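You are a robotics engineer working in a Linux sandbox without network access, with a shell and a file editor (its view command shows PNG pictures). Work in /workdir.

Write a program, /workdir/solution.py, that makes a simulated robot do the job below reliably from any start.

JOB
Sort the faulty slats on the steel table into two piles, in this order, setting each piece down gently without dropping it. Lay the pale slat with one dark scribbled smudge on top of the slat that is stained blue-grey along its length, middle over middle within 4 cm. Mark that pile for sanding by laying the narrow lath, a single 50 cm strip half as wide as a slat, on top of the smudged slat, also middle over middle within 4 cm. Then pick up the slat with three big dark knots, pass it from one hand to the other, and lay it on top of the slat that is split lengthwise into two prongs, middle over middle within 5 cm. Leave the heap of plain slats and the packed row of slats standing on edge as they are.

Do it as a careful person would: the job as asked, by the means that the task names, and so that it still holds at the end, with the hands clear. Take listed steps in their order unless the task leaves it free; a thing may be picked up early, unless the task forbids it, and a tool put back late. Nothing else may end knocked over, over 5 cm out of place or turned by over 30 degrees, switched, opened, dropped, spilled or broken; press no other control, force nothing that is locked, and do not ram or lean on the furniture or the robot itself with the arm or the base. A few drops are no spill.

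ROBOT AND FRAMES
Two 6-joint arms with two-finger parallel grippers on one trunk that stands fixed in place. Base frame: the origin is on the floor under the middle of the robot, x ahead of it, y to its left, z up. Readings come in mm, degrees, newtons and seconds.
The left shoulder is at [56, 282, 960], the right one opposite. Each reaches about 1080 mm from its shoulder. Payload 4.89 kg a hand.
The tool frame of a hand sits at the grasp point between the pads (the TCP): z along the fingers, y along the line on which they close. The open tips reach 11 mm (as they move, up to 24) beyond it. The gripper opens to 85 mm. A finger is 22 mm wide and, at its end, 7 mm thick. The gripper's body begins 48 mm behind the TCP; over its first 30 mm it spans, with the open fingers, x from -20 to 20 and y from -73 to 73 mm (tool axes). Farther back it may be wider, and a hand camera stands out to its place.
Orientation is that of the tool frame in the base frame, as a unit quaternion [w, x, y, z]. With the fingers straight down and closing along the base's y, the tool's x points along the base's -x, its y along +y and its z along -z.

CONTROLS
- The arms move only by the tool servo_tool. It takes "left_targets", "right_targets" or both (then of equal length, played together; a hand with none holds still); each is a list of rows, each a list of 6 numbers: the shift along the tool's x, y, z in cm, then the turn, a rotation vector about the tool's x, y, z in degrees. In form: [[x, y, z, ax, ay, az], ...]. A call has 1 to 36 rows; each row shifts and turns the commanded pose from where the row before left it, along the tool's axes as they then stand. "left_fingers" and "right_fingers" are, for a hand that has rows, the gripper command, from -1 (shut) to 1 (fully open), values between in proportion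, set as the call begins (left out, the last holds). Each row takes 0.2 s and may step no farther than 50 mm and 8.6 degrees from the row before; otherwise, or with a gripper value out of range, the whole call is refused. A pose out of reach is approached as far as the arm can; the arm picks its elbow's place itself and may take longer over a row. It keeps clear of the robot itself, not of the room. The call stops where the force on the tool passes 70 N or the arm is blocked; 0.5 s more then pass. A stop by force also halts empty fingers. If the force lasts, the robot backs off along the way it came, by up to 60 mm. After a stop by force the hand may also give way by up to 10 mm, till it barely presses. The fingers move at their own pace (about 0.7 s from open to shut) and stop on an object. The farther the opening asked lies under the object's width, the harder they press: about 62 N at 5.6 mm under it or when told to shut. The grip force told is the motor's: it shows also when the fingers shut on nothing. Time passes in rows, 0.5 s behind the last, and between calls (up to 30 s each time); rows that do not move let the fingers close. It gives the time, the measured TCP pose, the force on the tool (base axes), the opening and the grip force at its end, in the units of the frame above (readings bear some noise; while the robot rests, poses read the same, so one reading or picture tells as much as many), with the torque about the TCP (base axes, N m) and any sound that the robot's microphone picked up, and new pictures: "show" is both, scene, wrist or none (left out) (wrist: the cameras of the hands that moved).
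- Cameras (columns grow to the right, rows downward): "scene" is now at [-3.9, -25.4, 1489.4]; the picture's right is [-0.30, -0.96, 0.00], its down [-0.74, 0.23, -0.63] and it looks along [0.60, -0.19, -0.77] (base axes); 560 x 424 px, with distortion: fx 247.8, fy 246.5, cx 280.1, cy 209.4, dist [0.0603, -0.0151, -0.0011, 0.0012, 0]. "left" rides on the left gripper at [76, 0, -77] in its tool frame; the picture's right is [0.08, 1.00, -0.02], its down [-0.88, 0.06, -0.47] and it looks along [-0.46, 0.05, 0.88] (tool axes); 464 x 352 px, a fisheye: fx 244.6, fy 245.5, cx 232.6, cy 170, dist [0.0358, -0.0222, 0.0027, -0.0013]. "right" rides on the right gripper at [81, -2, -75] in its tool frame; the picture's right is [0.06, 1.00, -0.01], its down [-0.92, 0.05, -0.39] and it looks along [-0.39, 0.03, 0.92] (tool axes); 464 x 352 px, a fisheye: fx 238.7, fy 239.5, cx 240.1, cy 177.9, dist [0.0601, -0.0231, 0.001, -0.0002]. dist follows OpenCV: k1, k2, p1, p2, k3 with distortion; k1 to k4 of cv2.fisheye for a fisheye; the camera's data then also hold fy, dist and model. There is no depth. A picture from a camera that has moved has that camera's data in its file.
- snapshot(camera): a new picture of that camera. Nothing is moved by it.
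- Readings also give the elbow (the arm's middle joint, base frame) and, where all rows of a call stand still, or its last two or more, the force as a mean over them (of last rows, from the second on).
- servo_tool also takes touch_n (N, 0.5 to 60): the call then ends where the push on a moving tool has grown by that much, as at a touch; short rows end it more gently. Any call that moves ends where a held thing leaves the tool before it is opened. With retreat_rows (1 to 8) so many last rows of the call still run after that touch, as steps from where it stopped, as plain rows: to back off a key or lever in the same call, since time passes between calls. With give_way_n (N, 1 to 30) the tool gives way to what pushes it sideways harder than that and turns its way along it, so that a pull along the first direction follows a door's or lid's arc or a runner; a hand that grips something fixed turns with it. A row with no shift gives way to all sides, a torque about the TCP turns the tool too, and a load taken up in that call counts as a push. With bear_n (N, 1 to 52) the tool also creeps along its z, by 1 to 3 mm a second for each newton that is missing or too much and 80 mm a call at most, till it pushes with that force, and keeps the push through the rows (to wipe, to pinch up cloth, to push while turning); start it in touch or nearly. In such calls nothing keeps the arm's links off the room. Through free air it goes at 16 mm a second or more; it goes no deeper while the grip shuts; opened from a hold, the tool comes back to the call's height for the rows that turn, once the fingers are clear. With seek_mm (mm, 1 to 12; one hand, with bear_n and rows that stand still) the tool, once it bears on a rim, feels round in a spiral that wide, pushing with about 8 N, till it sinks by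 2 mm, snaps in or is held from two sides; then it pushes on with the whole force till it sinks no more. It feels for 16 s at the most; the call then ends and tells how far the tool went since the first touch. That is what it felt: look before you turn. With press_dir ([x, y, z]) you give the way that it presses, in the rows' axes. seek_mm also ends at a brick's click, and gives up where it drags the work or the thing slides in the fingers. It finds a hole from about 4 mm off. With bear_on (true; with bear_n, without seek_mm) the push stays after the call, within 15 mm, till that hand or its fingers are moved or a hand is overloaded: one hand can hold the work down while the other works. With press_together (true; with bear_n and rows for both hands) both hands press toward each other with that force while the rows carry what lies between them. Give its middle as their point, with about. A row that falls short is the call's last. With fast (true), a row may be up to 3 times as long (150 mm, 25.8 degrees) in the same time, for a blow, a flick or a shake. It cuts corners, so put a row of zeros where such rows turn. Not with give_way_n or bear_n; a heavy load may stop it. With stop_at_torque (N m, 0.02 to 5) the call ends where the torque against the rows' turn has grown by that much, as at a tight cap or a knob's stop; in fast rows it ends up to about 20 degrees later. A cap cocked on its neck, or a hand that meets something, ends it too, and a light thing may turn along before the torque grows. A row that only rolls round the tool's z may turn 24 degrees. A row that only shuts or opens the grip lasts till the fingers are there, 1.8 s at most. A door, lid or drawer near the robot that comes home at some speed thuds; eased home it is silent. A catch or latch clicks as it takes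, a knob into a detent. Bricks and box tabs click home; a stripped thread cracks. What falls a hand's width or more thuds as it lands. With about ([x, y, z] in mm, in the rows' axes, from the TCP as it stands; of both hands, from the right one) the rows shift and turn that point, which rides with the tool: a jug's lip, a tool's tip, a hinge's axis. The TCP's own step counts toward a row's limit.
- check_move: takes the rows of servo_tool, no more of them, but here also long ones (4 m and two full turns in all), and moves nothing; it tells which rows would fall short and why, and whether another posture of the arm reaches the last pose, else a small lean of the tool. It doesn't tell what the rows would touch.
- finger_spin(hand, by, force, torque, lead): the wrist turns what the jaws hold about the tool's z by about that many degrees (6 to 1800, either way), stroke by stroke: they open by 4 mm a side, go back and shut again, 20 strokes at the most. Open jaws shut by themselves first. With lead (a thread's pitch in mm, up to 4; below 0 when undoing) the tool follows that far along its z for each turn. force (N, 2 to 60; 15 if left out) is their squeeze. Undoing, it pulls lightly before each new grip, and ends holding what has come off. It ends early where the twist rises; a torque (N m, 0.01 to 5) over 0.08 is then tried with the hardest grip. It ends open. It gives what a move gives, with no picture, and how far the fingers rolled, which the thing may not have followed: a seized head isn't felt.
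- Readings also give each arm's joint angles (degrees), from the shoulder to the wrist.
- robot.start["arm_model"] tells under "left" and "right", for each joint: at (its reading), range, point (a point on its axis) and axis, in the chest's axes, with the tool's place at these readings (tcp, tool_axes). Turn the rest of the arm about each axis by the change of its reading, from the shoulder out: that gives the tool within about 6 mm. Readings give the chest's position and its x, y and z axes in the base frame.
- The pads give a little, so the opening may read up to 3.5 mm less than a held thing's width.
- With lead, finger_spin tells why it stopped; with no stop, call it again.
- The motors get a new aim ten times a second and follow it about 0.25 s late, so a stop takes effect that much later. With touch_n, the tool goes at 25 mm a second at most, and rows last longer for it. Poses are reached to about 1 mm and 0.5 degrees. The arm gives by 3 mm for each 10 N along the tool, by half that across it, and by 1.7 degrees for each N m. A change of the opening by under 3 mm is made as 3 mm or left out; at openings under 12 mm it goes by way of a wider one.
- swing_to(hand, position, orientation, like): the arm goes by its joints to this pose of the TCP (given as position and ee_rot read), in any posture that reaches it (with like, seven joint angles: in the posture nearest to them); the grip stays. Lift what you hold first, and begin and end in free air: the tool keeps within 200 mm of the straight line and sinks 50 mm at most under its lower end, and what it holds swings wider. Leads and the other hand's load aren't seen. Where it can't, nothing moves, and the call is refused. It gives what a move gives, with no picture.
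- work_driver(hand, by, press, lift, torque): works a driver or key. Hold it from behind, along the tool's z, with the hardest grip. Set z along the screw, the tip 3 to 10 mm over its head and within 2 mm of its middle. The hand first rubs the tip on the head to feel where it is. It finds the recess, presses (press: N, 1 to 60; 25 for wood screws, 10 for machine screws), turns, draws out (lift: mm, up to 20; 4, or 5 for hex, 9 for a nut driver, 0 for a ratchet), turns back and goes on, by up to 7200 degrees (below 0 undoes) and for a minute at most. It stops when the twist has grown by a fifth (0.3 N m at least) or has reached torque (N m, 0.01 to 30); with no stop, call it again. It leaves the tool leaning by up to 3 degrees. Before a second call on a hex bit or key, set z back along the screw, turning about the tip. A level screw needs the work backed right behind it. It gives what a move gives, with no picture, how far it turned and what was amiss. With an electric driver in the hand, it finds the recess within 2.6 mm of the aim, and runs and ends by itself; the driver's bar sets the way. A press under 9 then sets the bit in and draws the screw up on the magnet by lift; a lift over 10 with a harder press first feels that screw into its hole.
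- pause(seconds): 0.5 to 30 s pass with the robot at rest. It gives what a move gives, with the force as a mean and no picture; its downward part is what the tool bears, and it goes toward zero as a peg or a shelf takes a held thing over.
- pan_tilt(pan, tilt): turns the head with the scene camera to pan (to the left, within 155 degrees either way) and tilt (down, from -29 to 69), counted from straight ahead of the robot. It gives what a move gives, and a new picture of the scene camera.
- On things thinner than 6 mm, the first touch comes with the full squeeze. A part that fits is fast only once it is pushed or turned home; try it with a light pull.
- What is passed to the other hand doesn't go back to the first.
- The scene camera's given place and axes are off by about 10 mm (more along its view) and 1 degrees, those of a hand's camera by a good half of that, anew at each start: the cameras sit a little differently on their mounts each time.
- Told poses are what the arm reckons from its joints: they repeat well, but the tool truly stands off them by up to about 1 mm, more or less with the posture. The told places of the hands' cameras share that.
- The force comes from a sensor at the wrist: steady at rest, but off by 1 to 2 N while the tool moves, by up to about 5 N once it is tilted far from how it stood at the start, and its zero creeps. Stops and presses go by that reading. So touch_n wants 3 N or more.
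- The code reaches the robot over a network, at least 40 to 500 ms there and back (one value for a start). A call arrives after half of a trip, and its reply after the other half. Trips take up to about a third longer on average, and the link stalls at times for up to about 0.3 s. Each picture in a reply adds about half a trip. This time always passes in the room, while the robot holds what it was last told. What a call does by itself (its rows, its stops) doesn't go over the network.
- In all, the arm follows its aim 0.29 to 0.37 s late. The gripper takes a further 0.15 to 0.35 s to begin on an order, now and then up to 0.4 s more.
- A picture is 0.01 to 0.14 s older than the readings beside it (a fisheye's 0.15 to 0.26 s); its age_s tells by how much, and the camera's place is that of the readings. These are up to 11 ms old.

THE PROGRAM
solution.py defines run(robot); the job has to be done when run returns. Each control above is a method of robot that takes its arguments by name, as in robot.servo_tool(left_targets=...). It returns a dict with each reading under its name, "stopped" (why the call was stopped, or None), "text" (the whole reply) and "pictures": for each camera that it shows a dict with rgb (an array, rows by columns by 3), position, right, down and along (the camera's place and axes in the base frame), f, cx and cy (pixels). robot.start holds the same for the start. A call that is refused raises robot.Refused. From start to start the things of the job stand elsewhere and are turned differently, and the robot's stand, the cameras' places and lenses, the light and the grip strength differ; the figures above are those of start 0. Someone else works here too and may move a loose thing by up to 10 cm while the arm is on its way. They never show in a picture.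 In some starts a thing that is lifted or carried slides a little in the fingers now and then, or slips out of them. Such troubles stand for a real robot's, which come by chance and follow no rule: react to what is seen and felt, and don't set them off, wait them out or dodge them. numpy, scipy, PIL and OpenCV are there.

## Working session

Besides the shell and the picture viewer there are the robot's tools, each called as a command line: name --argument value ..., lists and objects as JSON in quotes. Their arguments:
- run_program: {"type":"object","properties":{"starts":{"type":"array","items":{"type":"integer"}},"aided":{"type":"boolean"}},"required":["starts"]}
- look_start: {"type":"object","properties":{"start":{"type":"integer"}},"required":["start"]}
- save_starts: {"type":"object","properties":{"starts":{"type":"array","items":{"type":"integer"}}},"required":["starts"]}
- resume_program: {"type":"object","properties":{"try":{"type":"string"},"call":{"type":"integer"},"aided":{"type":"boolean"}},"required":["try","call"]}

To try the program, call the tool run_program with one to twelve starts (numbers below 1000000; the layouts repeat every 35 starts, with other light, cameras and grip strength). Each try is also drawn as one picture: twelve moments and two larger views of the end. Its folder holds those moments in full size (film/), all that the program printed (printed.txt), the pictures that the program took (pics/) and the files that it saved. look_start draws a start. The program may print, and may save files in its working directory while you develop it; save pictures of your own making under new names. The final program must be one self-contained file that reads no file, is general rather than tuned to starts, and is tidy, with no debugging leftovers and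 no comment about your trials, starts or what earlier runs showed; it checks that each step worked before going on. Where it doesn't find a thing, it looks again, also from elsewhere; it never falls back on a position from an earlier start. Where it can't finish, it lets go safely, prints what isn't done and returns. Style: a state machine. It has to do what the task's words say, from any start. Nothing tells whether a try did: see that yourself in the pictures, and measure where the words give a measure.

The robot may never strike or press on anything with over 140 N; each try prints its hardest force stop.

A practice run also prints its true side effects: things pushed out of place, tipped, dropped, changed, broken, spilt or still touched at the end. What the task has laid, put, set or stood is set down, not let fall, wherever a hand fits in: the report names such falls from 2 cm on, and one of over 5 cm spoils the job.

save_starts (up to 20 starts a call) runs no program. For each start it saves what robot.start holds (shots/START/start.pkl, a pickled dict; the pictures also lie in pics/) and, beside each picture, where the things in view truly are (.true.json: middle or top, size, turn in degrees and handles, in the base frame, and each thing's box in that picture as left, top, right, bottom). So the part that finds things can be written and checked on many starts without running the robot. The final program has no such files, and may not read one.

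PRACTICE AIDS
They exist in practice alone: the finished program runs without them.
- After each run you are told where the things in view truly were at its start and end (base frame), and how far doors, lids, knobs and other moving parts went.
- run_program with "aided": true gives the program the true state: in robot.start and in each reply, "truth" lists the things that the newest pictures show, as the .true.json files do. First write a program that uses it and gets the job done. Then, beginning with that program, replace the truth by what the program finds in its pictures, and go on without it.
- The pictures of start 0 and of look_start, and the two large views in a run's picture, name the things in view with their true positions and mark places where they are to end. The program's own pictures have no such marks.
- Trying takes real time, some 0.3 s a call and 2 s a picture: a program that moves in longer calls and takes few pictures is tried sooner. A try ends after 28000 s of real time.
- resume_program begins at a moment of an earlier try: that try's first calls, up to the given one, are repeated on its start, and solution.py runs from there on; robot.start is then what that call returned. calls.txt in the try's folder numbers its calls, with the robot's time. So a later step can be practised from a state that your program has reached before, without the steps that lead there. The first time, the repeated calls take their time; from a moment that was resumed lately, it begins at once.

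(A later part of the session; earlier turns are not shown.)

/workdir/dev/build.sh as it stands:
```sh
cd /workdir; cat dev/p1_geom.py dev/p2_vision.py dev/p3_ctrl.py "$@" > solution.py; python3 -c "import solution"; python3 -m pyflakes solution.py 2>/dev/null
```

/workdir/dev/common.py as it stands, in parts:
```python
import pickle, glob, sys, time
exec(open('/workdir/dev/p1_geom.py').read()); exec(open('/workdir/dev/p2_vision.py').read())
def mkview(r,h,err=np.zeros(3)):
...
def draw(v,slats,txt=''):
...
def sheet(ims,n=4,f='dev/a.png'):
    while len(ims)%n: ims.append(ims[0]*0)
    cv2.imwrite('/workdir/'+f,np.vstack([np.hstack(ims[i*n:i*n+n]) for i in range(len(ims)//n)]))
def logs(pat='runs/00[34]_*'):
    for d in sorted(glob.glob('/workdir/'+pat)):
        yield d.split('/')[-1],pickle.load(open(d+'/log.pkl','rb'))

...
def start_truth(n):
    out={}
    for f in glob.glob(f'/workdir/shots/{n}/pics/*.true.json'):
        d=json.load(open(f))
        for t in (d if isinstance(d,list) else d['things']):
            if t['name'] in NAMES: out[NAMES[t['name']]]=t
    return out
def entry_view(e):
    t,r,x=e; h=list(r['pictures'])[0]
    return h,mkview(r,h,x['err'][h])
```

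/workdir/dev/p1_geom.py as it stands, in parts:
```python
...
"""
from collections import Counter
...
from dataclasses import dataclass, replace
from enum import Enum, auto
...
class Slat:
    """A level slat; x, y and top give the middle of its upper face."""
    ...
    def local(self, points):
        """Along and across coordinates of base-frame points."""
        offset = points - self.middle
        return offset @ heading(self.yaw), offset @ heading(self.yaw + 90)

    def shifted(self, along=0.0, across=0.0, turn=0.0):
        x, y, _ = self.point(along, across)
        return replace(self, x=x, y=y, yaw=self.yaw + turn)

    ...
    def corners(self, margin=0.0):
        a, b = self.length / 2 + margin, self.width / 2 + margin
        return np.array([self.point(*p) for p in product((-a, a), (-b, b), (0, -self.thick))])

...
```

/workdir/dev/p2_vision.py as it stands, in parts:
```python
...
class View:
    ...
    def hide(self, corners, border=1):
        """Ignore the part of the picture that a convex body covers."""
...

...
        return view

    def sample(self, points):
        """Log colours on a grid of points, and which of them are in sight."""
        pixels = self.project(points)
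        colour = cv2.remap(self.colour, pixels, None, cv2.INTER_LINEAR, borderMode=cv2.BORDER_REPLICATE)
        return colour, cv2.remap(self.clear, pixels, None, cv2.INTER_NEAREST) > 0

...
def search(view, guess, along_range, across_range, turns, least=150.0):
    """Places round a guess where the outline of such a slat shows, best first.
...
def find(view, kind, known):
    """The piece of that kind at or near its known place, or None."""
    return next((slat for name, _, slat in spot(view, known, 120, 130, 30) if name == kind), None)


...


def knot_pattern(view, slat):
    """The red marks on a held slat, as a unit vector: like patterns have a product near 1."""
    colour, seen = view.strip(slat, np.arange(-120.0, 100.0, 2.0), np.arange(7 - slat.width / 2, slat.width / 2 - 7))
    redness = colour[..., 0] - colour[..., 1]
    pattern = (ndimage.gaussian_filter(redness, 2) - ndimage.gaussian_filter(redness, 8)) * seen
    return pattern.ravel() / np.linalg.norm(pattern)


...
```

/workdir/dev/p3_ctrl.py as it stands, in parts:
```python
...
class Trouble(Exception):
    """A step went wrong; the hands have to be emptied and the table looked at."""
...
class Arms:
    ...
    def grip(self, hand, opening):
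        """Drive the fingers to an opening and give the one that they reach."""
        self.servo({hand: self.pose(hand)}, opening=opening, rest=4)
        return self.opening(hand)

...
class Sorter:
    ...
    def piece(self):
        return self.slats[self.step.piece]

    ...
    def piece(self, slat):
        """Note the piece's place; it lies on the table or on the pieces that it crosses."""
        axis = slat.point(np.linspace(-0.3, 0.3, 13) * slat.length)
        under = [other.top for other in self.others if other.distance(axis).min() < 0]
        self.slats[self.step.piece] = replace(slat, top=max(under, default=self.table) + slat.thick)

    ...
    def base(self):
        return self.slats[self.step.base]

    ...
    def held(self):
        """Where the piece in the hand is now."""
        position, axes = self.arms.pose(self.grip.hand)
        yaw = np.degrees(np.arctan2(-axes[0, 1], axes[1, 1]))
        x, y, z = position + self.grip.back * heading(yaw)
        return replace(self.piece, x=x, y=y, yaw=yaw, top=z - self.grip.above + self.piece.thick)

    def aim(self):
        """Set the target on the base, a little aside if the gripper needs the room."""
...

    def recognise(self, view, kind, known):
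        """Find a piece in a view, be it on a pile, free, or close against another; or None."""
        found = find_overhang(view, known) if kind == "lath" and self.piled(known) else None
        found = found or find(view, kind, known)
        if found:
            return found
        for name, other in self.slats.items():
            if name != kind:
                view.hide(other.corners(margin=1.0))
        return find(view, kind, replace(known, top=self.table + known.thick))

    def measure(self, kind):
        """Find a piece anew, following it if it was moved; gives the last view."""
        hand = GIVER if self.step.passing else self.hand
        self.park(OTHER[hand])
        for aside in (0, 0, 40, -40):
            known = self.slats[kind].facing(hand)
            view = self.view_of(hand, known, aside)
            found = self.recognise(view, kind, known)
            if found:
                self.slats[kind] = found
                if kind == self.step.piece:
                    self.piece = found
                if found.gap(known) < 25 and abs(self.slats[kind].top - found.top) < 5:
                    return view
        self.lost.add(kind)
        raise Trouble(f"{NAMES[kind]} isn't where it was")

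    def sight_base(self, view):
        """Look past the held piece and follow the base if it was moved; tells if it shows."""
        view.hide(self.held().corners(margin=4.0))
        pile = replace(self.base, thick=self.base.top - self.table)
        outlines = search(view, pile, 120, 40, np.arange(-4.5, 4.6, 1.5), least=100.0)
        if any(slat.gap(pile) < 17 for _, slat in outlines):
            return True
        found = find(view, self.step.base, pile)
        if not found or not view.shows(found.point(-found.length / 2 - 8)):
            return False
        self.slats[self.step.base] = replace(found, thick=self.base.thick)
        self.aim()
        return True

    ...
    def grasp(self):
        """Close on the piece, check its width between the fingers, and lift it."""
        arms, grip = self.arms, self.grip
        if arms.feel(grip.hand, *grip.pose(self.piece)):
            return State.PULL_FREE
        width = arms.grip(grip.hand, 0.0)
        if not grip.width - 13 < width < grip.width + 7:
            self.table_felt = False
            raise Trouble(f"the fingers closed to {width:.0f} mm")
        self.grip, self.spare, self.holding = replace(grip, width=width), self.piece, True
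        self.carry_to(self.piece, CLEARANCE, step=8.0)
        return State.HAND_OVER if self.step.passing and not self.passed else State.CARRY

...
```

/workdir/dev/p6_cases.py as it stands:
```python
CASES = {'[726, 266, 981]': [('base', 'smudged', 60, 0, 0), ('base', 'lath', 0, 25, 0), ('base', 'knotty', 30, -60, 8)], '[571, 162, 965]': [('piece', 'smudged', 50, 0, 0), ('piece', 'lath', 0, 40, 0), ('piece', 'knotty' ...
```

View /workdir/dev/a.png

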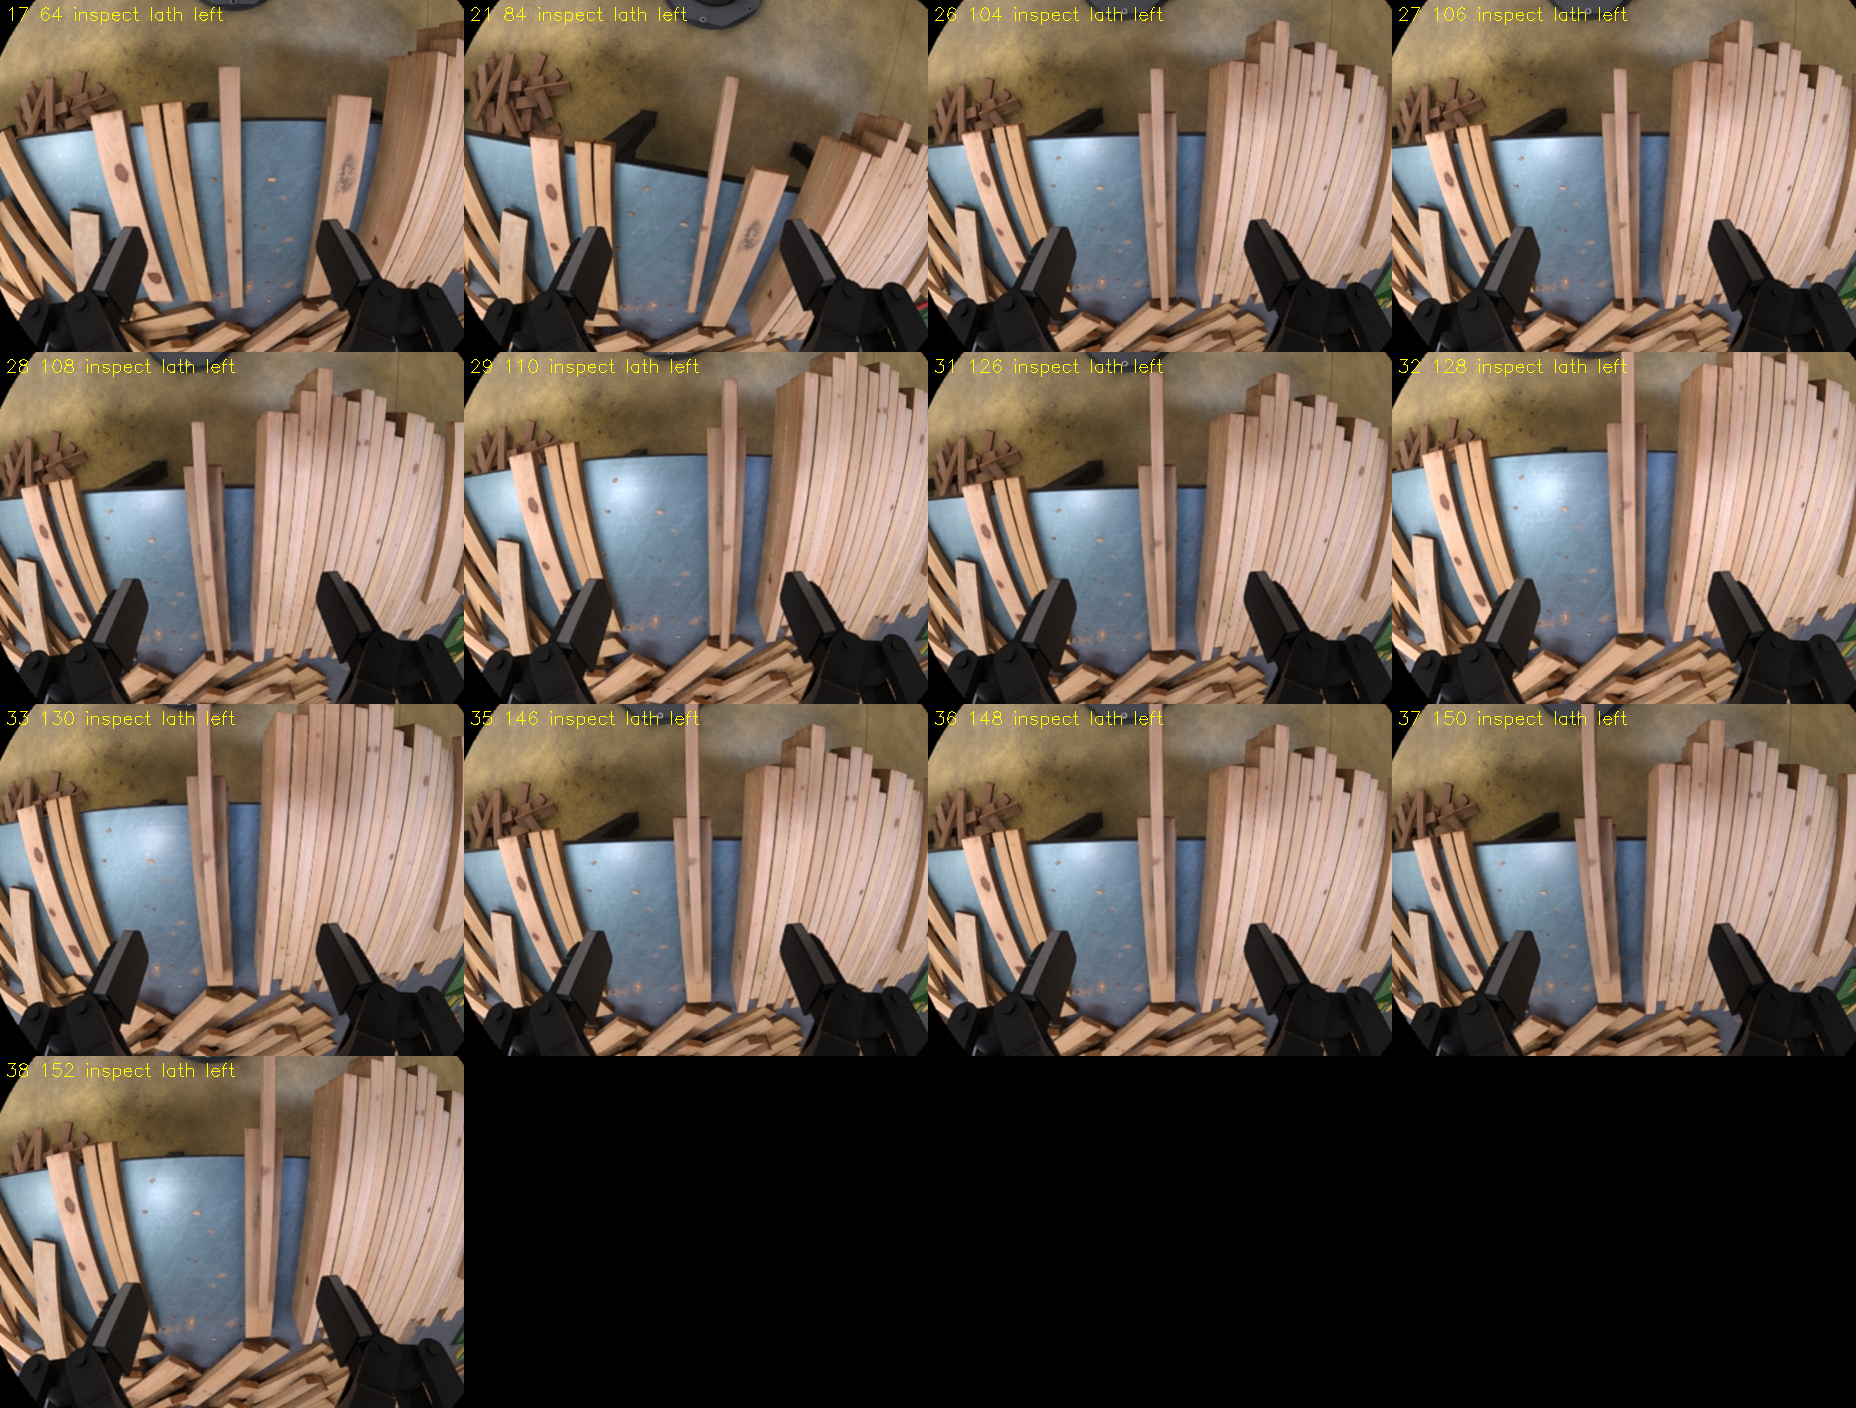

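```bash
cd /workdir && python3 - <<'E'
import re
p='dev/p1_geom.py'; s=open(p).read()
s=s.replace("from collections import Counter\n","from collections import Counter\nfrom copy import copy\n")
open(p,'w').write(s)
p='dev/p2_vision.py'; s=open(p).read()
s=s.replace('''    def sample(self, points):
        """Log colours''','''    def without(self, slats, margin):
        """A copy of the view in which these slats are ignored."""
        view = copy(self)
        view.clear = self.clear.copy()
        for slat in slats:
            view.hide(slat.corners(margin))
        return view

    def sample(self, points):
        """Log colours''')
a=s.index("def find_overhang"); b=s.index("def knot_pattern")
s=s[:a]+'''def find_overhang(view, lath, base):
    """The lath on its pile, going only by the part that sticks out at the near end; or None."""
    beyond = replace(base.shifted(100), length=base.length + 200, width=base.width + 70)
    found = search(view.without([beyond], 2.0), lath, 120, 24, [0.0], least=45.0)
    return found[0][1] if found else None


'''+s[b:]
open(p,'w').write(s)
E
cat > dev/t9.py <<'E'
from common import *
ims=[]
for name,log in logs(sys.argv[1]):
    es=[e for e in log if isinstance(e[2],dict) and 'slats' in e[2] and (e[0].endswith('verify lath') or (e[0].endswith('inspect lath') and e[2]['slats']['lath']['top']>e[2]['table']+40))]
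    for e in es:
        h,v=entry_view(e); l=Slat(**e[2]['slats']['lath']); b=Slat(**e[2]['slats']['smudged'])
        l=replace(l,length=500.)
        beyond = replace(b.shifted(100), length=b.length + 200, width=b.width + 70)
        w=v.without([beyond],2.)
        out=[]
        for ll in (l, replace(l,width=19.,thick=28.,top=l.top+9)):
            f=search(w,ll,120,24,[0.],least=0.)
            out.append([(round(sc),np.round(l.local(s.middle)).astype(int).tolist()) for sc,s in f[:2]])
        print(name,e[0],out)
        ims.append(draw(w,[s for _,s in f[:1]],name))
sheet(ims[-8:])
E
cd dev && python3 t9.py 'runs/0[01][05681]_*'
```

```text
005_start13 57 verify lath [[(104, [4, -4]), (1, [48, 22])], [(88, [4, -4]), (1, [48, 16])]]
005_start15 57 verify lath [[(111, [-4, 0]), (1, [48, 24])], [(93, [-4, 0]), (3, [48, 22])]]
006_start14 67 verify lath [[(108, [-4, -2])], [(87, [-4, -2])]]
006_start16 57 verify lath [[(106, [0, 0])], [(85, [0, 0]), (3, [44, 24])]]
006_start17 57 verify lath [[(107, [0, 2])], [(87, [0, 2])]]
006_start18 67 verify lath [[(108, [0, 0])], [(89, [0, 0]), (2, [44, -22])]]
006_start19 67 verify lath [[(103, [0, -2]), (1, [48, 24])], [(80, [4, -2]), (3, [48, 20])]]
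006_start35 57 verify lath [[(103, [0, 2]), (0, [48, -24])], [(79, [0, 0]), (5, [0, 22])]]
006_start36 57 verify lath [[(105, [4, 0]), (2, [48, -24])], [(89, [4, 0]), (2, [48, 22])]]
006_start37 57 verify lath [[(110, [-4, 0])], [(84, [0, -2]), (0, [40, 22])]]
008_start38 74 verify lath [[(105, [-4, 0])], [(88, [-4, 0]), (4, [44, -22])]]
008_start39 63 verify lath [[(110, [-4, 0]), (0, [48, -14])], [(83, [-8, 0]), (1, [44, -22])]]
008_start40 74 verify lath [[(111, [-4, -2])], [(91, [-4, -2]), (3, [48, -24])]]
008_start41 63 verify lath [[(109, [-4, -2]), (1, [44, 24])], [(88, [0, -2]), (3, [44, -24])]]
008_start42 74 verify lath [[(105, [-4, 0]), (0, [48, 24])], [(82, [0, 0]), (4, [44, 22])]]
008_start43 63 verify lath [[(105, [-4, 0])], [(87, [0, 0]), (3, [44, -22])]]
008_start44 63 verify lath [[(112, [-4, -2]), (2, [44, 24])], [(84, [-4, -2]), (1, [4, -22])]]
008_start45 63 verify lath [[(112, [-4, 0])], [(93, [-4, 0]), (1, [48, 20])]]
010_start46 62 inspect lath [[(108, [-4, -2]), (0, [48, 24])], [(86, [0, -2]), (2, [44, 22])]]
010_start46 101 inspect lath [[(107, [-12, 0]), (1, [36, 24])], [(88, [-8, 0]), (0, [36, 22])]]
010_start46 103 inspect lath [[(107, [-12, 0])], [(88, [-8, 0]), (1, [36, 24])]]
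010_start46 105 inspect lath [[(106, [-12, 0]), (1, [36, 24])], [(93, [-12, 0]), (0, [40, -24])]]
010_start46 107 inspect lath [[(104, [-8, -2])], [(91, [-8, -2]), (3, [0, -24])]]
010_start47 62 inspect lath [[(104, [-4, 0])], [(83, [0, 0]), (1, [44, 22])]]
010_start47 101 inspect lath [[(103, [-12, 0])], [(87, [-8, 0]), (2, [36, -22])]]
010_start47 103 inspect lath [[(104, [-12, 0]), (0, [36, 24])], [(87, [-8, 0]), (2, [36, 24])]]
010_start47 105 inspect lath [[(101, [-8, 0])], [(93, [-12, 0]), (2, [36, 24])]]
010_start47 107 inspect lath [[(101, [-12, 0])], [(89, [-8, -2]), (3, [36, -22])]]
010_start47 120 inspect lath [[(104, [-64, -8])], [(85, [-60, -8]), (11, [108, 10])]]
010_start47 122 inspect lath [[(102, [-8, 0]), (1, [40, 24])], [(84, [-8, 0]), (1, [40, -22])]]
010_start47 124 inspect lath [[(103, [-8, 0]), (1, [40, 24])], [(88, [-8, 0]), (1, [40, 24])]]
010_start47 126 inspect lath [[(100, [-8, 0])], [(86, [-8, -2]), (1, [40, -24])]]
010_start47 139 inspect lath [[(103, [-64, -8]), (2, [100, 10])], [(85, [-60, -8]), (5, [112, 6])]]
010_start47 141 inspect lath [[(105, [-8, 0])], [(84, [-8, 0]), (1, [40, -22])]]
010_start47 143 inspect lath [[(103, [-8, 0]), (3, [40, 24])], [(88, [-8, 0]), (1, [40, 24])]]
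010_start47 145 inspect lath [[(102, [-8, 0])], [(86, [-8, -2]), (1, [40, 24])]]
010_start47 158 inspect lath [[(102, [-64, -8])], [(78, [-60, -8]), (11, [112, 12])]]
010_start47 160 inspect lath [[(105, [-8, 0])], [(83, [-8, 0]), (1, [40, -22])]]
010_start47 162 inspect lath [[(103, [-8, 0]), (2, [40, 24])], [(88, [-8, 0]), (1, [40, 24])]]
010_start47 164 inspect lath [[(102, [-8, 0])], [(88, [-4, -2]), (1, [40, 22])]]
010_start47 189 inspect lath [[(100, [-64, 14]), (1, [96, -24])], [(82, [-60, 14]), (0, [84, -12])]]
010_start47 191 inspect lath [[(104, [-12, 0])], [(88, [-12, 0]), (1, [36, -22])]]
010_start47 193 inspect lath [[(100, [-8, 0])], [(92, [-8, 0]), (2, [36, -24])]]
010_start47 195 inspect lath [[(100, [-8, 0])], [(89, [-8, 0]), (2, [36, -22])]]
010_start47 208 inspect lath [[(103, [-64, -8]), (9, [100, 10])], [(86, [-60, -8]), (11, [108, 10])]]
010_start47 210 inspect lath [[(104, [-8, 0]), (2, [40, 24])], [(79, [-8, 0]), (1, [40, 20])]]
010_start47 212 inspect lath [[(104, [-8, 0]), (2, [40, 24])], [(88, [-8, 0]), (2, [40, 24])]]
010_start47 214 inspect lath [[(102, [-8, 0])], [(86, [-8, -2]), (2, [0, -24])]]
010_start47 227 inspect lath [[(102, [-64, -8]), (0, [-12, 18])], [(86, [-60, -8]), (15, [112, 4])]]
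010_start47 229 inspect lath [[(106, [-8, 0]), (0, [44, 24])], [(85, [-8, 0]), (1, [36, -24])]]
010_start47 231 inspect lath [[(101, [-8, 0]), (2, [40, 24])], [(87, [-4, 0]), (1, [36, -24])]]
010_start47 233 inspect lath [[(101, [-4, 0])], [(85, [-4, 0]), (2, [36, -24])]]
010_start47 258 inspect lath [[(104, [-64, 14]), (0, [-8, -12])], [(77, [-60, 12]), (0, [-8, -8])]]
010_start47 260 inspect lath [[(103, [-4, 0])], [(88, [-4, 0]), (2, [40, 22])]]
010_start47 262 inspect lath [[(101, [-4, 0])], [(92, [-4, 0]), (2, [40, -22])]]
010_start47 264 inspect lath [[(101, [-4, 0])], [(90, [-4, 0]), (3, [44, 24])]]
010_start48 62 inspect lath [[(114, [-4, 2]), (7, [4, -24])], [(93, [-4, 2]), (13, [4, -20])]]
010_start48 101 inspect lath [[(114, [-12, 0]), (13, [-4, 24])], [(95, [-12, 0]), (11, [-4, -22])]]
010_start48 103 inspect lath [[(114, [-12, 0]), (8, [-4, 24])], [(95, [-12, 0]), (10, [-4, -22])]]
010_start48 105 inspect lath [[(113, [-12, 0]), (11, [-4, 24])], [(100, [-12, 0]), (15, [-12, 24])]]
010_start48 107 inspect lath [[(111, [-16, 0])], [(95, [-8, -2]), (17, [0, -24])]]
010_start49 62 inspect lath [[(106, [0, 0]), (1, [44, 24])], [(89, [0, 0]), (0, [48, -22])]]
010_start49 101 inspect lath [[(106, [-8, 2])], [(86, [-8, 2]), (1, [36, -20])]]
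010_start49 103 inspect lath [[(106, [-8, 2])], [(87, [-8, 0])]]
010_start49 105 inspect lath [[(105, [-8, 2])], [(94, [-8, 2]), (1, [36, 24])]]
010_start49 107 inspect lath [[(103, [-8, 2]), (1, [40, -24])], [(90, [-8, 0]), (0, [36, -22])]]
011_start0 60 inspect lath [[(110, [-4, 0]), (2, [44, 24])], [(91, [-4, -2]), (2, [44, -22])]]
011_start0 99 inspect lath [[(110, [-4, -2]), (2, [44, 24])], [(90, [-4, -2]), (2, [44, -24])]]
011_start1 99 inspect lath [[(139, [-28, 2]), (2, [44, -24])], [(120, [-24, 2]), (3, [44, -24])]]
011_start1 115 inspect lath [[(108, [-4, 0]), (2, [44, -24])], [(94, [-4, 0]), (2, [44, 24])]]
011_start1 184 inspect lath [[(106, [-4, 0]), (1, [44, -24])], [(93, [-4, 0]), (2, [44, 24])]]
011_start2 104 inspect lath [[(27, [4, 2]), (1, [44, -20])], [(94, [-4, 0]), (13, [4, -16])]]
011_start2 106 inspect lath [[(29, [0, -4]), (1, [44, 22])], [(94, [-4, 0]), (12, [4, -16])]]
011_start2 108 inspect lath [[(20, [0, -6]), (5, [4, 20])], [(91, [-4, 0]), (3, [44, -24])]]
011_start2 110 inspect lath [[(31, [-60, 16]), (9, [108, -2])], [(88, [-56, 8]), (3, [88, -18])]]
011_start2 126 inspect lath [[(63, [-80, 6]), (37, [-64, -22])], [(183, [-76, 0]), (32, [-60, -18])]]
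011_start2 128 inspect lath [[(40, [-120, 16]), (35, [-84, -12])], [(121, [-120, 10]), (35, [-80, -10])]]
011_start2 130 inspect lath [[(24, [-80, -14]), (19, [-80, 0])], [(106, [-120, 8]), (19, [-76, -14])]]
011_start2 146 inspect lath [[(51, [-120, 6]), (37, [-64, -24])], [(204, [-120, 0]), (30, [-64, -18])]]
011_start2 148 inspect lath [[(51, [-120, 8]), (45, [-76, -8])], [(204, [-120, 0]), (31, [-64, -18])]]
011_start2 150 inspect lath [[(39, [-68, 22]), (29, [-64, -10])], [(189, [-120, -2]), (28, [-64, -24])]]
011_start2 152 inspect lath [[(16, [-120, 6]), (1, [-12, -14])], [(115, [-120, 10]), (4, [84, -18])]]
011_start3 96 inspect lath [[(47, [0, 2]), (2, [44, 24])], [(97, [-4, 2]), (3, [44, -16])]]
011_start3 98 inspect lath [[(30, [-56, -22]), (11, [-104, 0])], [(102, [-60, -22]), (4, [-8, -2])]]
011_start3 116 inspect lath [[(47, [-116, -22]), (36, [-120, 0])], [(114, [-120, -22]), (19, [-112, -6])]]
011_start3 118 inspect lath [[(85, [-116, -22]), (28, [-112, -2])], [(108, [-120, -20]), (23, [-108, -4])]]
011_start3 120 inspect lath [[(58, [-120, -22])], [(110, [-120, -22]), (1, [28, -6])]]
```

```bash
cd /workdir && for d in runs/00[568]_* runs/01[01]_*; do echo -n "$d: "; grep " grasp " $d/trace.txt | sed 's/.* w //' | awk '$2>30{printf "%s ", $1}'; echo; done; python3 - <<'E'
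import sys; sys.path.insert(0,'/workdir/dev')
from common import *
for n in list(range(20))+list(range(35,46)):
    t=start_truth(n); print(n,{k:v['size'] for k,v in t.items()})
E
```

```text
runs/005_start13: -- 56.0 56.0 -- 28.0 28.0 -- 56.0 56.0 
runs/005_start15: -- 56.4 56.4 -- 28.0 28.0 -- 56.0 56.0 
runs/006_start14: -- -- 55.1 55.1 -- 27.5 27.5 -- 55.1 55.1 
runs/006_start16: -- 57.2 57.2 -- 28.0 28.0 -- 56.0 56.0 
runs/006_start17: -- -- -- 
runs/006_start18: -- -- 56.3 56.3 -- 28.1 28.1 -- 56.0 56.0 
runs/006_start19: -- -- 55.9 55.7 -- 27.6 27.6 -- 55.2 55.2 
runs/006_start35: -- 56.0 56.0 -- 28.0 28.0 -- 56.0 56.0 
runs/006_start36: -- 55.6 55.6 -- 27.5 27.5 -- 55.2 55.2 
runs/006_start37: -- 56.5 56.5 -- 29.6 29.6 -- 56.1 56.1 
runs/008_start38: -- -- 56.2 56.2 -- 29.2 29.2 -- 56.2 56.2 
runs/008_start39: -- 56.8 56.8 -- 28.4 28.4 -- 57.3 57.3 
runs/008_start40: -- -- -- 30.0 30.0 -- 
runs/008_start41: -- 56.1 56.1 -- 27.9 27.9 -- 56.1 56.1 
runs/008_start42: -- -- 56.0 56.0 -- 28.0 28.0 -- 56.0 56.0 
runs/008_start43: -- 55.9 55.9 -- 28.1 28.1 -- 55.9 55.9 
runs/008_start44: -- 56.4 56.4 -- 28.1 28.1 -- 55.9 55.9 
runs/008_start45: -- 56.3 56.3 -- 29.7 29.7 -- 56.0 56.0 
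runs/010_start46: -- 55.9 55.9 -- 28.1 28.1 -- 55.9 55.9 
runs/010_start47: -- 56.4 56.4 -- 28.1 28.1 -- 55.9 55.9 
runs/010_start48: -- 56.3 56.3 -- 28.4 28.4 -- 56.0 56.0 
runs/010_start49: -- 55.1 55.1 -- 27.7 27.7 -- 55.1 55.1 
runs/011_start0: -- 55.9 55.9 -- 28.1 28.1 -- 55.9 55.9 
runs/011_start1: -- 55.6 55.6 -- 55.3 55.3 -- 27.6 27.6 -- 27.6 27.6 -- 55.3 55.3 -- 55.3 55.3 
runs/011_start2: -- 56.4 56.4 56.4 56.4 -- 56.0 56.0 -- 28.0 28.0 28.0 28.0 -- 17.2 17.2 -- 17.2 17.2 -- 17.2 17.2 -- 56.0 56.0 56.0 56.0 -- 56.0 56.0 
runs/011_start3: -- 56.0 56.0 56.0 56.0 0.0 -- 29.3 28.8 28.8 28.8 0.0 -- -- 17.2 17.2 -- 56.0 56.0 -- 56.0 56.0 
0 {'smudged': [420.0, 56.0, 20.0], 'blue': [420.0, 56.0, 20.0], 'lath': [500.0, 28.0, 17.0], 'knotty': [420.0, 56.0, 20.0], 'split': [420.0, 61.0, 20.0]}
1 {'smudged': [414.0, 55.0, 20.0], 'blue': [414.0, 55.0, 20.0], 'lath': [492.0, 28.0, 17.0], 'knotty': [414.0, 55.0, 20.0], 'split': [414.0, 60.0, 20.0]}
2 {'smudged': [420.0, 56.0, 20.0], 'blue': [420.0, 56.0, 20.0], 'lath': [500.0, 28.0, 17.0], 'knotty': [420.0, 56.0, 20.0], 'split': [420.0, 61.0, 20.0]}
3 {'smudged': [420.0, 56.0, 20.0], 'blue': [420.0, 56.0, 20.0], 'lath': [500.0, 28.0, 17.0], 'knotty': [420.0, 56.0, 20.0], 'split': [420.0, 61.0, 20.0]}
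4 {'smudged': [426.0, 57.0, 20.0], 'blue': [426.0, 57.0, 20.0], 'lath': [508.0, 28.0, 17.0], 'knotty': [426.0, 57.0, 20.0], 'split': [427.0, 62.0, 20.0]}
5 {'smudged': [420.0, 56.0, 20.0], 'blue': [420.0, 56.0, 20.0], 'lath': [500.0, 28.0, 17.0], 'knotty': [420.0, 56.0, 20.0], 'split': [420.0, 61.0, 20.0]}
6 {'smudged': [420.0, 56.0, 20.0], 'blue': [420.0, 56.0, 20.0], 'lath': [500.0, 28.0, 17.0], 'knotty': [420.0, 56.0, 20.0], 'split': [420.0, 61.0, 20.0]}
7 {'smudged': [420.0, 56.0, 20.0], 'blue': [420.0, 56.0, 20.0], 'lath': [500.0, 28.0, 17.0], 'knotty': [420.0, 56.0, 20.0], 'split': [420.0, 61.0, 20.0]}
8 {'smudged': [420.0, 56.0, 20.0], 'blue': [420.0, 56.0, 20.0], 'lath': [500.0, 28.0, 17.0], 'knotty': [420.0, 56.0, 20.0], 'split': [420.0, 61.0, 20.0]}
9 {'smudged': [420.0, 56.0, 20.0], 'blue': [420.0, 56.0, 20.0], 'lath': [500.0, 28.0, 17.0], 'knotty': [420.0, 56.0, 20.0], 'split': [420.0, 61.0, 20.0]}
10 {'smudged': [420.0, 56.0, 20.0], 'blue': [420.0, 56.0, 20.0], 'lath': [500.0, 28.0, 17.0], 'knotty': [420.0, 56.0, 20.0], 'split': [420.0, 61.0, 20.0]}
11 {'smudged': [420.0, 56.0, 20.0], 'blue': [420.0, 56.0, 20.0], 'lath': [500.0, 28.0, 17.0], 'knotty': [420.0, 56.0, 20.0], 'split': [420.0, 61.0, 20.0]}
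12 {'smudged': [420.0, 56.0, 20.0], 'blue': [420.0, 56.0, 20.0], 'lath': [500.0, 28.0, 17.0], 'knotty': [420.0, 56.0, 20.0], 'split': [420.0, 61.0, 20.0]}
13 {'smudged': [420.0, 56.0, 20.0], 'blue': [420.0, 56.0, 20.0], 'lath': [500.0, 28.0, 17.0], 'knotty': [420.0, 56.0, 20.0], 'split': [420.0, 61.0, 20.0]}
14 {'smudged': [414.0, 55.0, 20.0], 'blue': [414.0, 55.0, 20.0], 'lath': [492.0, 28.0, 17.0], 'knotty': [414.0, 55.0, 20.0], 'split': [414.0, 60.0, 20.0]}
15 {'smudged': [420.0, 56.0, 20.0], 'blue': [420.0, 56.0, 20.0], 'lath': [500.0, 28.0, 17.0], 'knotty': [420.0, 56.0, 20.0], 'split': [420.0, 61.0, 20.0]}
16 {'smudged': [420.0, 56.0, 20.0], 'blue': [420.0, 56.0, 20.0], 'lath': [500.0, 28.0, 17.0], 'knotty': [420.0, 56.0, 20.0], 'split': [420.0, 61.0, 20.0]}
17 {'smudged': [420.0, 56.0, 20.0], 'blue': [420.0, 56.0, 20.0], 'lath': [500.0, 28.0, 17.0], 'knotty': [420.0, 56.0, 20.0], 'split': [420.0, 61.0, 20.0]}
18 {'smudged': [420.0, 56.0, 20.0], 'blue': [420.0, 56.0, 20.0], 'lath': [500.0, 28.0, 17.0], 'knotty': [420.0, 56.0, 20.0], 'split': [420.0, 61.0, 20.0]}
19 {'smudged': [413.0, 55.0, 20.0], 'blue': [413.0, 55.0, 20.0], 'lath': [492.0, 28.0, 17.0], 'knotty': [413.0, 55.0, 20.0], 'split': [414.0, 60.0, 20.0]}
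35 {'smudged': [420.0, 56.0, 20.0], 'blue': [420.0, 56.0, 20.0], 'lath': [500.0, 28.0, 17.0], 'knotty': [420.0, 56.0, 20.0], 'split': [420.0, 61.0, 20.0]}
36 {'smudged': [414.0, 55.0, 20.0], 'blue': [414.0, 55.0, 20.0], 'lath': [492.0, 28.0, 17.0], 'knotty': [414.0, 55.0, 20.0], 'split': [414.0, 60.0, 20.0]}
37 {'smudged': [420.0, 56.0, 20.0], 'blue': [420.0, 56.0, 20.0], 'lath': [500.0, 28.0, 17.0], 'knotty': [420.0, 56.0, 20.0], 'split': [420.0, 61.0, 20.0]}
38 {'smudged': [420.0, 56.0, 20.0], 'blue': [420.0, 56.0, 20.0], 'lath': [500.0, 28.0, 17.0], 'knotty': [420.0, 56.0, 20.0], 'split': [420.0, 61.0, 20.0]}
39 {'smudged': [426.0, 57.0, 20.0], 'blue': [426.0, 57.0, 20.0], 'lath': [508.0, 28.0, 17.0], 'knotty': [426.0, 57.0, 20.0], 'split': [427.0, 62.0, 20.0]}
40 {'smudged': [420.0, 56.0, 20.0], 'blue': [420.0, 56.0, 20.0], 'lath': [500.0, 28.0, 17.0], 'knotty': [420.0, 56.0, 20.0], 'split': [420.0, 61.0, 20.0]}
41 {'smudged': [420.0, 56.0, 20.0], 'blue': [420.0, 56.0, 20.0], 'lath': [500.0, 28.0, 17.0], 'knotty': [420.0, 56.0, 20.0], 'split': [420.0, 61.0, 20.0]}
42 {'smudged': [420.0, 56.0, 20.0], 'blue': [420.0, 56.0, 20.0], 'lath': [500.0, 28.0, 17.0], 'knotty': [420.0, 56.0, 20.0], 'split': [420.0, 61.0, 20.0]}
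43 {'smudged': [420.0, 56.0, 20.0], 'blue': [420.0, 56.0, 20.0], 'lath': [500.0, 28.0, 17.0], 'knotty': [420.0, 56.0, 20.0], 'split': [420.0, 61.0, 20.0]}
44 {'smudged': [420.0, 56.0, 20.0], 'blue': [420.0, 56.0, 20.0], 'lath': [500.0, 28.0, 17.0], 'knotty': [420.0, 56.0, 20.0], 'split': [420.0, 61.0, 20.0]}
45 {'smudged': [420.0, 56.0, 20.0], 'blue': [420.0, 56.0, 20.0], 'lath': [500.0, 28.0, 17.0], 'knotty': [420.0, 56.0, 20.0], 'split': [420.0, 61.0, 20.0]}
```

```bash
cd /workdir && python3 - <<'E'
p='dev/p3_ctrl.py'; s=open(p).read()
a=s.index("    def recognise("); b=s.index("    def measure(")
s=s[:a]+'''    def recognise(self, view, kind, known):
        """Find a piece in a view, be it on a pile, free, or close against another; or None."""
        others = [slat for name, slat in self.slats.items() if name != kind]
        on_pile = kind == "lath" and known.top > self.base.top + known.thick / 2
        return ((on_pile and find_overhang(view, known, self.base))
                or find(view, kind, known)
                or find(view.without(others, 1.0), kind, replace(known, top=self.table + known.thick)))

'''+s[b:]
s=s.replace('''        view.hide(self.held().corners(margin=4.0))
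''','''        view = view.without([self.held()], 4.0)
''')
s=s.replace('''        if not grip.width - 13 < width < grip.width + 7:
            self.table_felt = False
            raise Trouble(f"the fingers closed to {width:.0f} mm")
''','''        if abs(width - grip.width) > 13:
            self.table_felt = False
            raise Trouble(f"the fingers closed to {width:.0f} mm")
        if abs(width - self.piece.thick) < abs(width - self.piece.width):  # it has rolled over
            self.piece = replace(self.piece, width=self.piece.thick, thick=self.piece.width)
            self.aim()
''')
open(p,'w').write(s)
E
grep -n "margin" dev/p*.py | grep -v old; cat dev/cases.py
python3 dev/cases.py "{2:[('drop','smudged',0,-38,0),('drop','lath',-60,-90,12),('dropgiver','knotty',-95,0,90)],3:[('drop','smudged',0,-12,3),('drop','lath',0,-30,0),('drop','knotty',-60,0,-55)],5:[('slide','lath',-30),('drop','knotty',0,0,0)],6:[('drop','lath',0,0,0),('drop','smudged',-120,-105,0)]}"; sh dev/build.sh dev/p4_log.py dev/p5_hook.py dev/p6_cases.py
```

```text
dev/p1_geom.py:108:    def corners(self, margin=0.0):
dev/p1_geom.py:109:        a, b = self.length / 2 + margin, self.width / 2 + margin
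dev/p2_vision.py:38:    def without(self, slats, margin):
dev/p2_vision.py:43:            view.hide(slat.corners(margin))
import pickle,sys,json
cases=eval(sys.argv[1]); out={}
for n,c in cases.items():
    st=pickle.load(open(f'/workdir/shots/{n}/start.pkl','rb'))
    out[str([round(v) for v in st['left_position']])]=c
assert len(out)==len(cases)
open('/workdir/dev/p6_cases.py','w').write('CASES = '+repr(out)+'\n')
```

run_program --starts '[2,3,5,6]' --aided true

```text
start 2: the program ran to its end; ended at 368 s after 175 calls; force stops 0; side effects: none; picture: runs/012_start2/film.png
truly, at the start (base frame, mm): grubby slat middle [825.0, 72.0, 787.0], turned -1.0 degrees; blue-stained slat middle [809.0, 155.0, 785.0], turned 1.0 degrees; narrow lath middle [798.0, -23.0, 786.0], turned 0.0 degrees; slat with big knots middle [810.0, -200.0, 785.0], turned 2.0 degrees; split slat middle [804.0, -108.0, 786.0], turned 3.0 degrees; stacked slat middle [707.0, 265.0, 854.0], turned 0.0 degrees; stacked slat middle [692.0, 304.0, 853.0], turned 0.0 degrees; stacked slat middle [711.0, 284.0, 853.0], turned 0.0 degrees; stacked slat middle [731.0, 246.0, 853.0], turned 0.0 degrees; stacked slat middle [703.0, 344.0, 853.0], turned 0.0 degrees; stacked slat middle [719.0, 324.0, 853.0], turned 0.0 degrees; stacked slat middle [713.0, 364.0, 854.0], turned 0.0 degrees; stacked slat middle [715.0, 384.0, 854.0], turned 0.0 degrees; stacked slat middle [710.0, 304.0, 801.0], turned 0.0 degrees; stacked slat middle [734.0, 246.0, 801.0], turned 0.0 degrees; stacked slat middle [712.0, 403.0, 854.0], turned 0.0 degrees
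truly, at the end (base frame, mm): grubby slat middle [790.0, 157.0, 805.0], turned 1.0 degrees; blue-stained slat middle [808.0, 157.0, 785.0], turned 2.0 degrees; narrow lath middle [770.0, 157.0, 824.0], turned 1.0 degrees; slat with big knots middle [786.0, -85.0, 807.0], turned -170.0 degrees; split slat middle [796.0, -80.0, 787.0], turned 11.0 degrees; short wide slat middle [645.0, 590.0, 889.0], turned 13.0 degrees; stacked slat middle [712.0, 403.0, 854.0], turned 0.0 degrees; stacked slat middle [715.0, 384.0, 854.0], turned 0.0 degrees; stacked slat middle [703.0, 344.0, 853.0], turned 0.0 degrees; stacked slat middle [713.0, 364.0, 854.0], turned 0.0 degrees; stacked slat middle [692.0, 304.0, 853.0], turned 0.0 degrees; stacked slat middle [736.0, 442.0, 853.0], turned 0.0 degrees; stacked slat middle [718.0, 502.0, 853.0], turned 0.0 degrees; stacked slat middle [733.0, 462.0, 853.0], turned 0.0 degrees; short wooden slat middle [627.0, 643.0, 902.0], turned 13.0 degrees; stacked slat middle [719.0, 324.0, 853.0], turned 0.0 degrees
CASE [('drop', 'smudged', 0, -38, 0), ('drop', 'lath', -60, -90, 12), ('dropgiver', 'knotty', -95, 0, 90)]
CARRY: the smudged slat has slipped out of the fingers
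CARRY: the lath has slipped out of the fingers
HAND_OVER: the slat with three knots has slipped out of the fingers
Done: the smudged slat on the blue-stained slat.
Done: the lath on the smudged slat.
Done: the slat with three knots on the split slat.

start 3: the program ran to its end; ended at 248 s after 136 calls; force stops 0; side effects: crumb was pushed out of place; crumb was pushed out of place; splinter was pushed out of place; picture: runs/012_start3/film.png
truly, at the start (base frame, mm): grubby slat middle [848.0, 43.0, 788.0], turned -4.0 degrees; blue-stained slat middle [856.0, 125.0, 785.0], turned -3.0 degrees; narrow lath middle [829.0, -53.0, 786.0], turned -3.0 degrees; slat with big knots middle [845.0, -221.0, 785.0], turned -3.0 degrees; split slat middle [839.0, -135.0, 785.0], turned 0.0 degrees; stacked slat middle [744.0, 280.0, 853.0], turned -3.0 degrees; stacked slat middle [758.0, 319.0, 854.0], turned -3.0 degrees; stacked slat middle [762.0, 259.0, 854.0], turned -3.0 degrees; stacked slat middle [757.0, 240.0, 854.0], turned -3.0 degrees; stacked slat middle [772.0, 299.0, 853.0], turned -3.0 degrees; stacked slat middle [769.0, 338.0, 854.0], turned -3.0 degrees; stacked slat middle [772.0, 358.0, 854.0], turned -3.0 degrees; stacked slat middle [770.0, 377.0, 854.0], turned -3.0 degrees; stacked slat middle [780.0, 219.0, 853.0], turned -3.0 degrees; stacked slat middle [762.0, 279.0, 801.0], turned -3.0 degrees; stacked slat middle [809.0, 394.0, 853.0], turned -3.0 degrees
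truly, at the end (base frame, mm): grubby slat middle [836.0, 126.0, 805.0], turned -2.0 degrees; blue-stained slat middle [856.0, 125.0, 785.0], turned -3.0 degrees; narrow lath middle [816.0, 128.0, 824.0], turned -2.0 degrees; slat with big knots middle [824.0, -134.0, 805.0], turned 180.0 degrees; split slat middle [838.0, -134.0, 785.0], turned 0.0 degrees; short wide slat middle [716.0, 569.0, 889.0], turned 9.0 degrees; short wooden slat middle [701.0, 622.0, 902.0], turned 9.0 degrees; stacked slat middle [770.0, 377.0, 854.0], turned -3.0 degrees; stacked slat middle [772.0, 358.0, 854.0], turned -3.0 degrees; stacked slat middle [758.0, 319.0, 854.0], turned -3.0 degrees; stacked slat middle [769.0, 338.0, 854.0], turned -3.0 degrees; stacked slat middle [783.0, 475.0, 853.0], turned -3.0 degrees; stacked slat middle [744.0, 280.0, 853.0], turned -3.0 degrees; stacked slat middle [796.0, 435.0, 853.0], turned -3.0 degrees; stacked slat middle [797.0, 415.0, 853.0], turned -3.0 degrees; stacked slat middle [791.0, 495.0, 853.0], turned -3.0 degrees
CASE [('drop', 'smudged', 0, -12, 3), ('drop', 'lath', 0, -30, 0), ('drop', 'knotty', -60, 0, -55)]
CARRY: the smudged slat has slipped out of the fingers
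CARRY: the lath has slipped out of the fingers
CARRY: the slat with three knots has slipped out of the fingers
Done: the smudged slat on the blue-stained slat.
Done: the lath on the smudged slat.
Done: the slat with three knots on the split slat.

start 5: the program ran to its end; ended at 184 s after 99 calls; force stops 0; side effects: slat knotty was dropped, not set down; picture: runs/012_start5/film.png
truly, at the start (base frame, mm): grubby slat middle [872.0, 34.0, 792.0], turned -3.0 degrees; blue-stained slat middle [880.0, 117.0, 790.0], turned -1.0 degrees; narrow lath middle [851.0, -63.0, 791.0], turned -2.0 degrees; slat with big knots middle [860.0, -237.0, 790.0], turned -3.0 degrees; split slat middle [862.0, -152.0, 790.0], turned -4.0 degrees; stacked slat middle [772.0, 229.0, 859.0], turned -2.0 degrees; stacked slat middle [759.0, 269.0, 858.0], turned -2.0 degrees; stacked slat middle [777.0, 249.0, 858.0], turned -2.0 degrees; stacked slat middle [796.0, 209.0, 858.0], turned -2.0 degrees; stacked slat middle [772.0, 309.0, 858.0], turned -2.0 degrees; stacked slat middle [787.0, 288.0, 858.0], turned -2.0 degrees; stacked slat middle [798.0, 209.0, 806.0], turned -2.0 degrees; stacked slat middle [776.0, 269.0, 806.0], turned -2.0 degrees; wooden slat middle [892.0, -434.0, 799.0], turned 17.0 degrees; stacked slat middle [783.0, 328.0, 858.0], turned -2.0 degrees; stacked slat middle [796.0, 248.0, 806.0], turned -2.0 degrees
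truly, at the end (base frame, mm): grubby slat middle [862.0, 116.0, 810.0], turned -1.0 degrees; blue-stained slat middle [880.0, 117.0, 790.0], turned -1.0 degrees; narrow lath middle [871.0, 116.0, 831.0], turned -1.0 degrees; slat with big knots middle [839.0, -157.0, 810.0], turned 175.0 degrees; split slat middle [862.0, -151.0, 790.0], turned -5.0 degrees; short wide slat middle [724.0, 557.0, 893.0], turned 11.0 degrees; short wooden slat middle [709.0, 610.0, 906.0], turned 11.0 degrees; stacked slat middle [783.0, 367.0, 858.0], turned -2.0 degrees; stacked slat middle [785.0, 348.0, 858.0], turned -2.0 degrees; stacked slat middle [793.0, 465.0, 857.0], turned -2.0 degrees; stacked slat middle [772.0, 309.0, 858.0], turned -2.0 degrees; stacked slat middle [783.0, 328.0, 858.0], turned -2.0 degrees; stacked slat middle [807.0, 425.0, 858.0], turned -2.0 degrees; stacked slat middle [809.0, 405.0, 858.0], turned -2.0 degrees; stacked slat middle [800.0, 485.0, 857.0], turned -2.0 degrees; stacked slat middle [759.0, 269.0, 858.0], turned -2.0 degrees
CASE [('slide', 'lath', -30), ('drop', 'knotty', 0, 0, 0)]
CARRY: the slat with three knots has slipped out of the fingers
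Done: the smudged slat on the blue-stained slat.
Done: the lath on the smudged slat.
Done: the slat with three knots on the split slat.

start 6: the program ran to its end; ended at 227 s after 127 calls; force stops 0; side effects: none; picture: runs/012_start6/film.png
truly, at the start (base frame, mm): grubby slat middle [829.0, 8.0, 794.0], turned -5.0 degrees; blue-stained slat middle [819.0, 100.0, 791.0], turned 0.0 degrees; narrow lath middle [791.0, -71.0, 792.0], turned -5.0 degrees; slat with big knots middle [792.0, -246.0, 791.0], turned -6.0 degrees; split slat middle [805.0, -146.0, 793.0], turned -7.0 degrees; stacked slat middle [725.0, 225.0, 860.0], turned -5.0 degrees; stacked slat middle [714.0, 266.0, 859.0], turned -5.0 degrees; stacked slat middle [731.0, 244.0, 860.0], turned -5.0 degrees; stacked slat middle [748.0, 204.0, 859.0], turned -5.0 degrees; stacked slat middle [729.0, 304.0, 860.0], turned -5.0 degrees; stacked slat middle [742.0, 283.0, 859.0], turned -5.0 degrees; stacked slat middle [731.0, 264.0, 807.0], turned -5.0 degrees; stacked slat middle [740.0, 323.0, 860.0], turned -5.0 degrees; stacked slat middle [750.0, 204.0, 807.0], turned -5.0 degrees; stacked slat middle [750.0, 242.0, 807.0], turned -5.0 degrees; stacked slat middle [744.0, 343.0, 860.0], turned -5.0 degrees
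truly, at the end (base frame, mm): grubby slat middle [802.0, 98.0, 811.0], turned 0.0 degrees; blue-stained slat middle [819.0, 100.0, 791.0], turned 0.0 degrees; narrow lath middle [780.0, 99.0, 830.0], turned 1.0 degrees; slat with big knots middle [787.0, -144.0, 813.0], turned 171.0 degrees; split slat middle [805.0, -146.0, 793.0], turned -7.0 degrees; short wide slat middle [692.0, 555.0, 895.0], turned 8.0 degrees; short wooden slat middle [679.0, 609.0, 908.0], turned 8.0 degrees; stacked slat middle [742.0, 362.0, 860.0], turned -5.0 degrees; stacked slat middle [744.0, 343.0, 860.0], turned -5.0 degrees; stacked slat middle [757.0, 460.0, 859.0], turned -5.0 degrees; stacked slat middle [740.0, 323.0, 860.0], turned -5.0 degrees; stacked slat middle [729.0, 304.0, 860.0], turned -5.0 degrees; stacked slat middle [769.0, 419.0, 859.0], turned -5.0 degrees; stacked slat middle [770.0, 399.0, 859.0], turned -5.0 degrees; stacked slat middle [765.0, 480.0, 859.0], turned -5.0 degrees; stacked slat middle [714.0, 266.0, 859.0], turned -5.0 degrees
CASE [('drop', 'lath', 0, 0, 0), ('drop', 'smudged', -120, -105, 0)]
CARRY: the smudged slat has slipped out of the fingers
CARRY: the lath has slipped out of the fingers
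Done: the smudged slat on the blue-stained slat.
Done: the lath on the smudged slat.
Done: the slat with three knots on the split slat.
```

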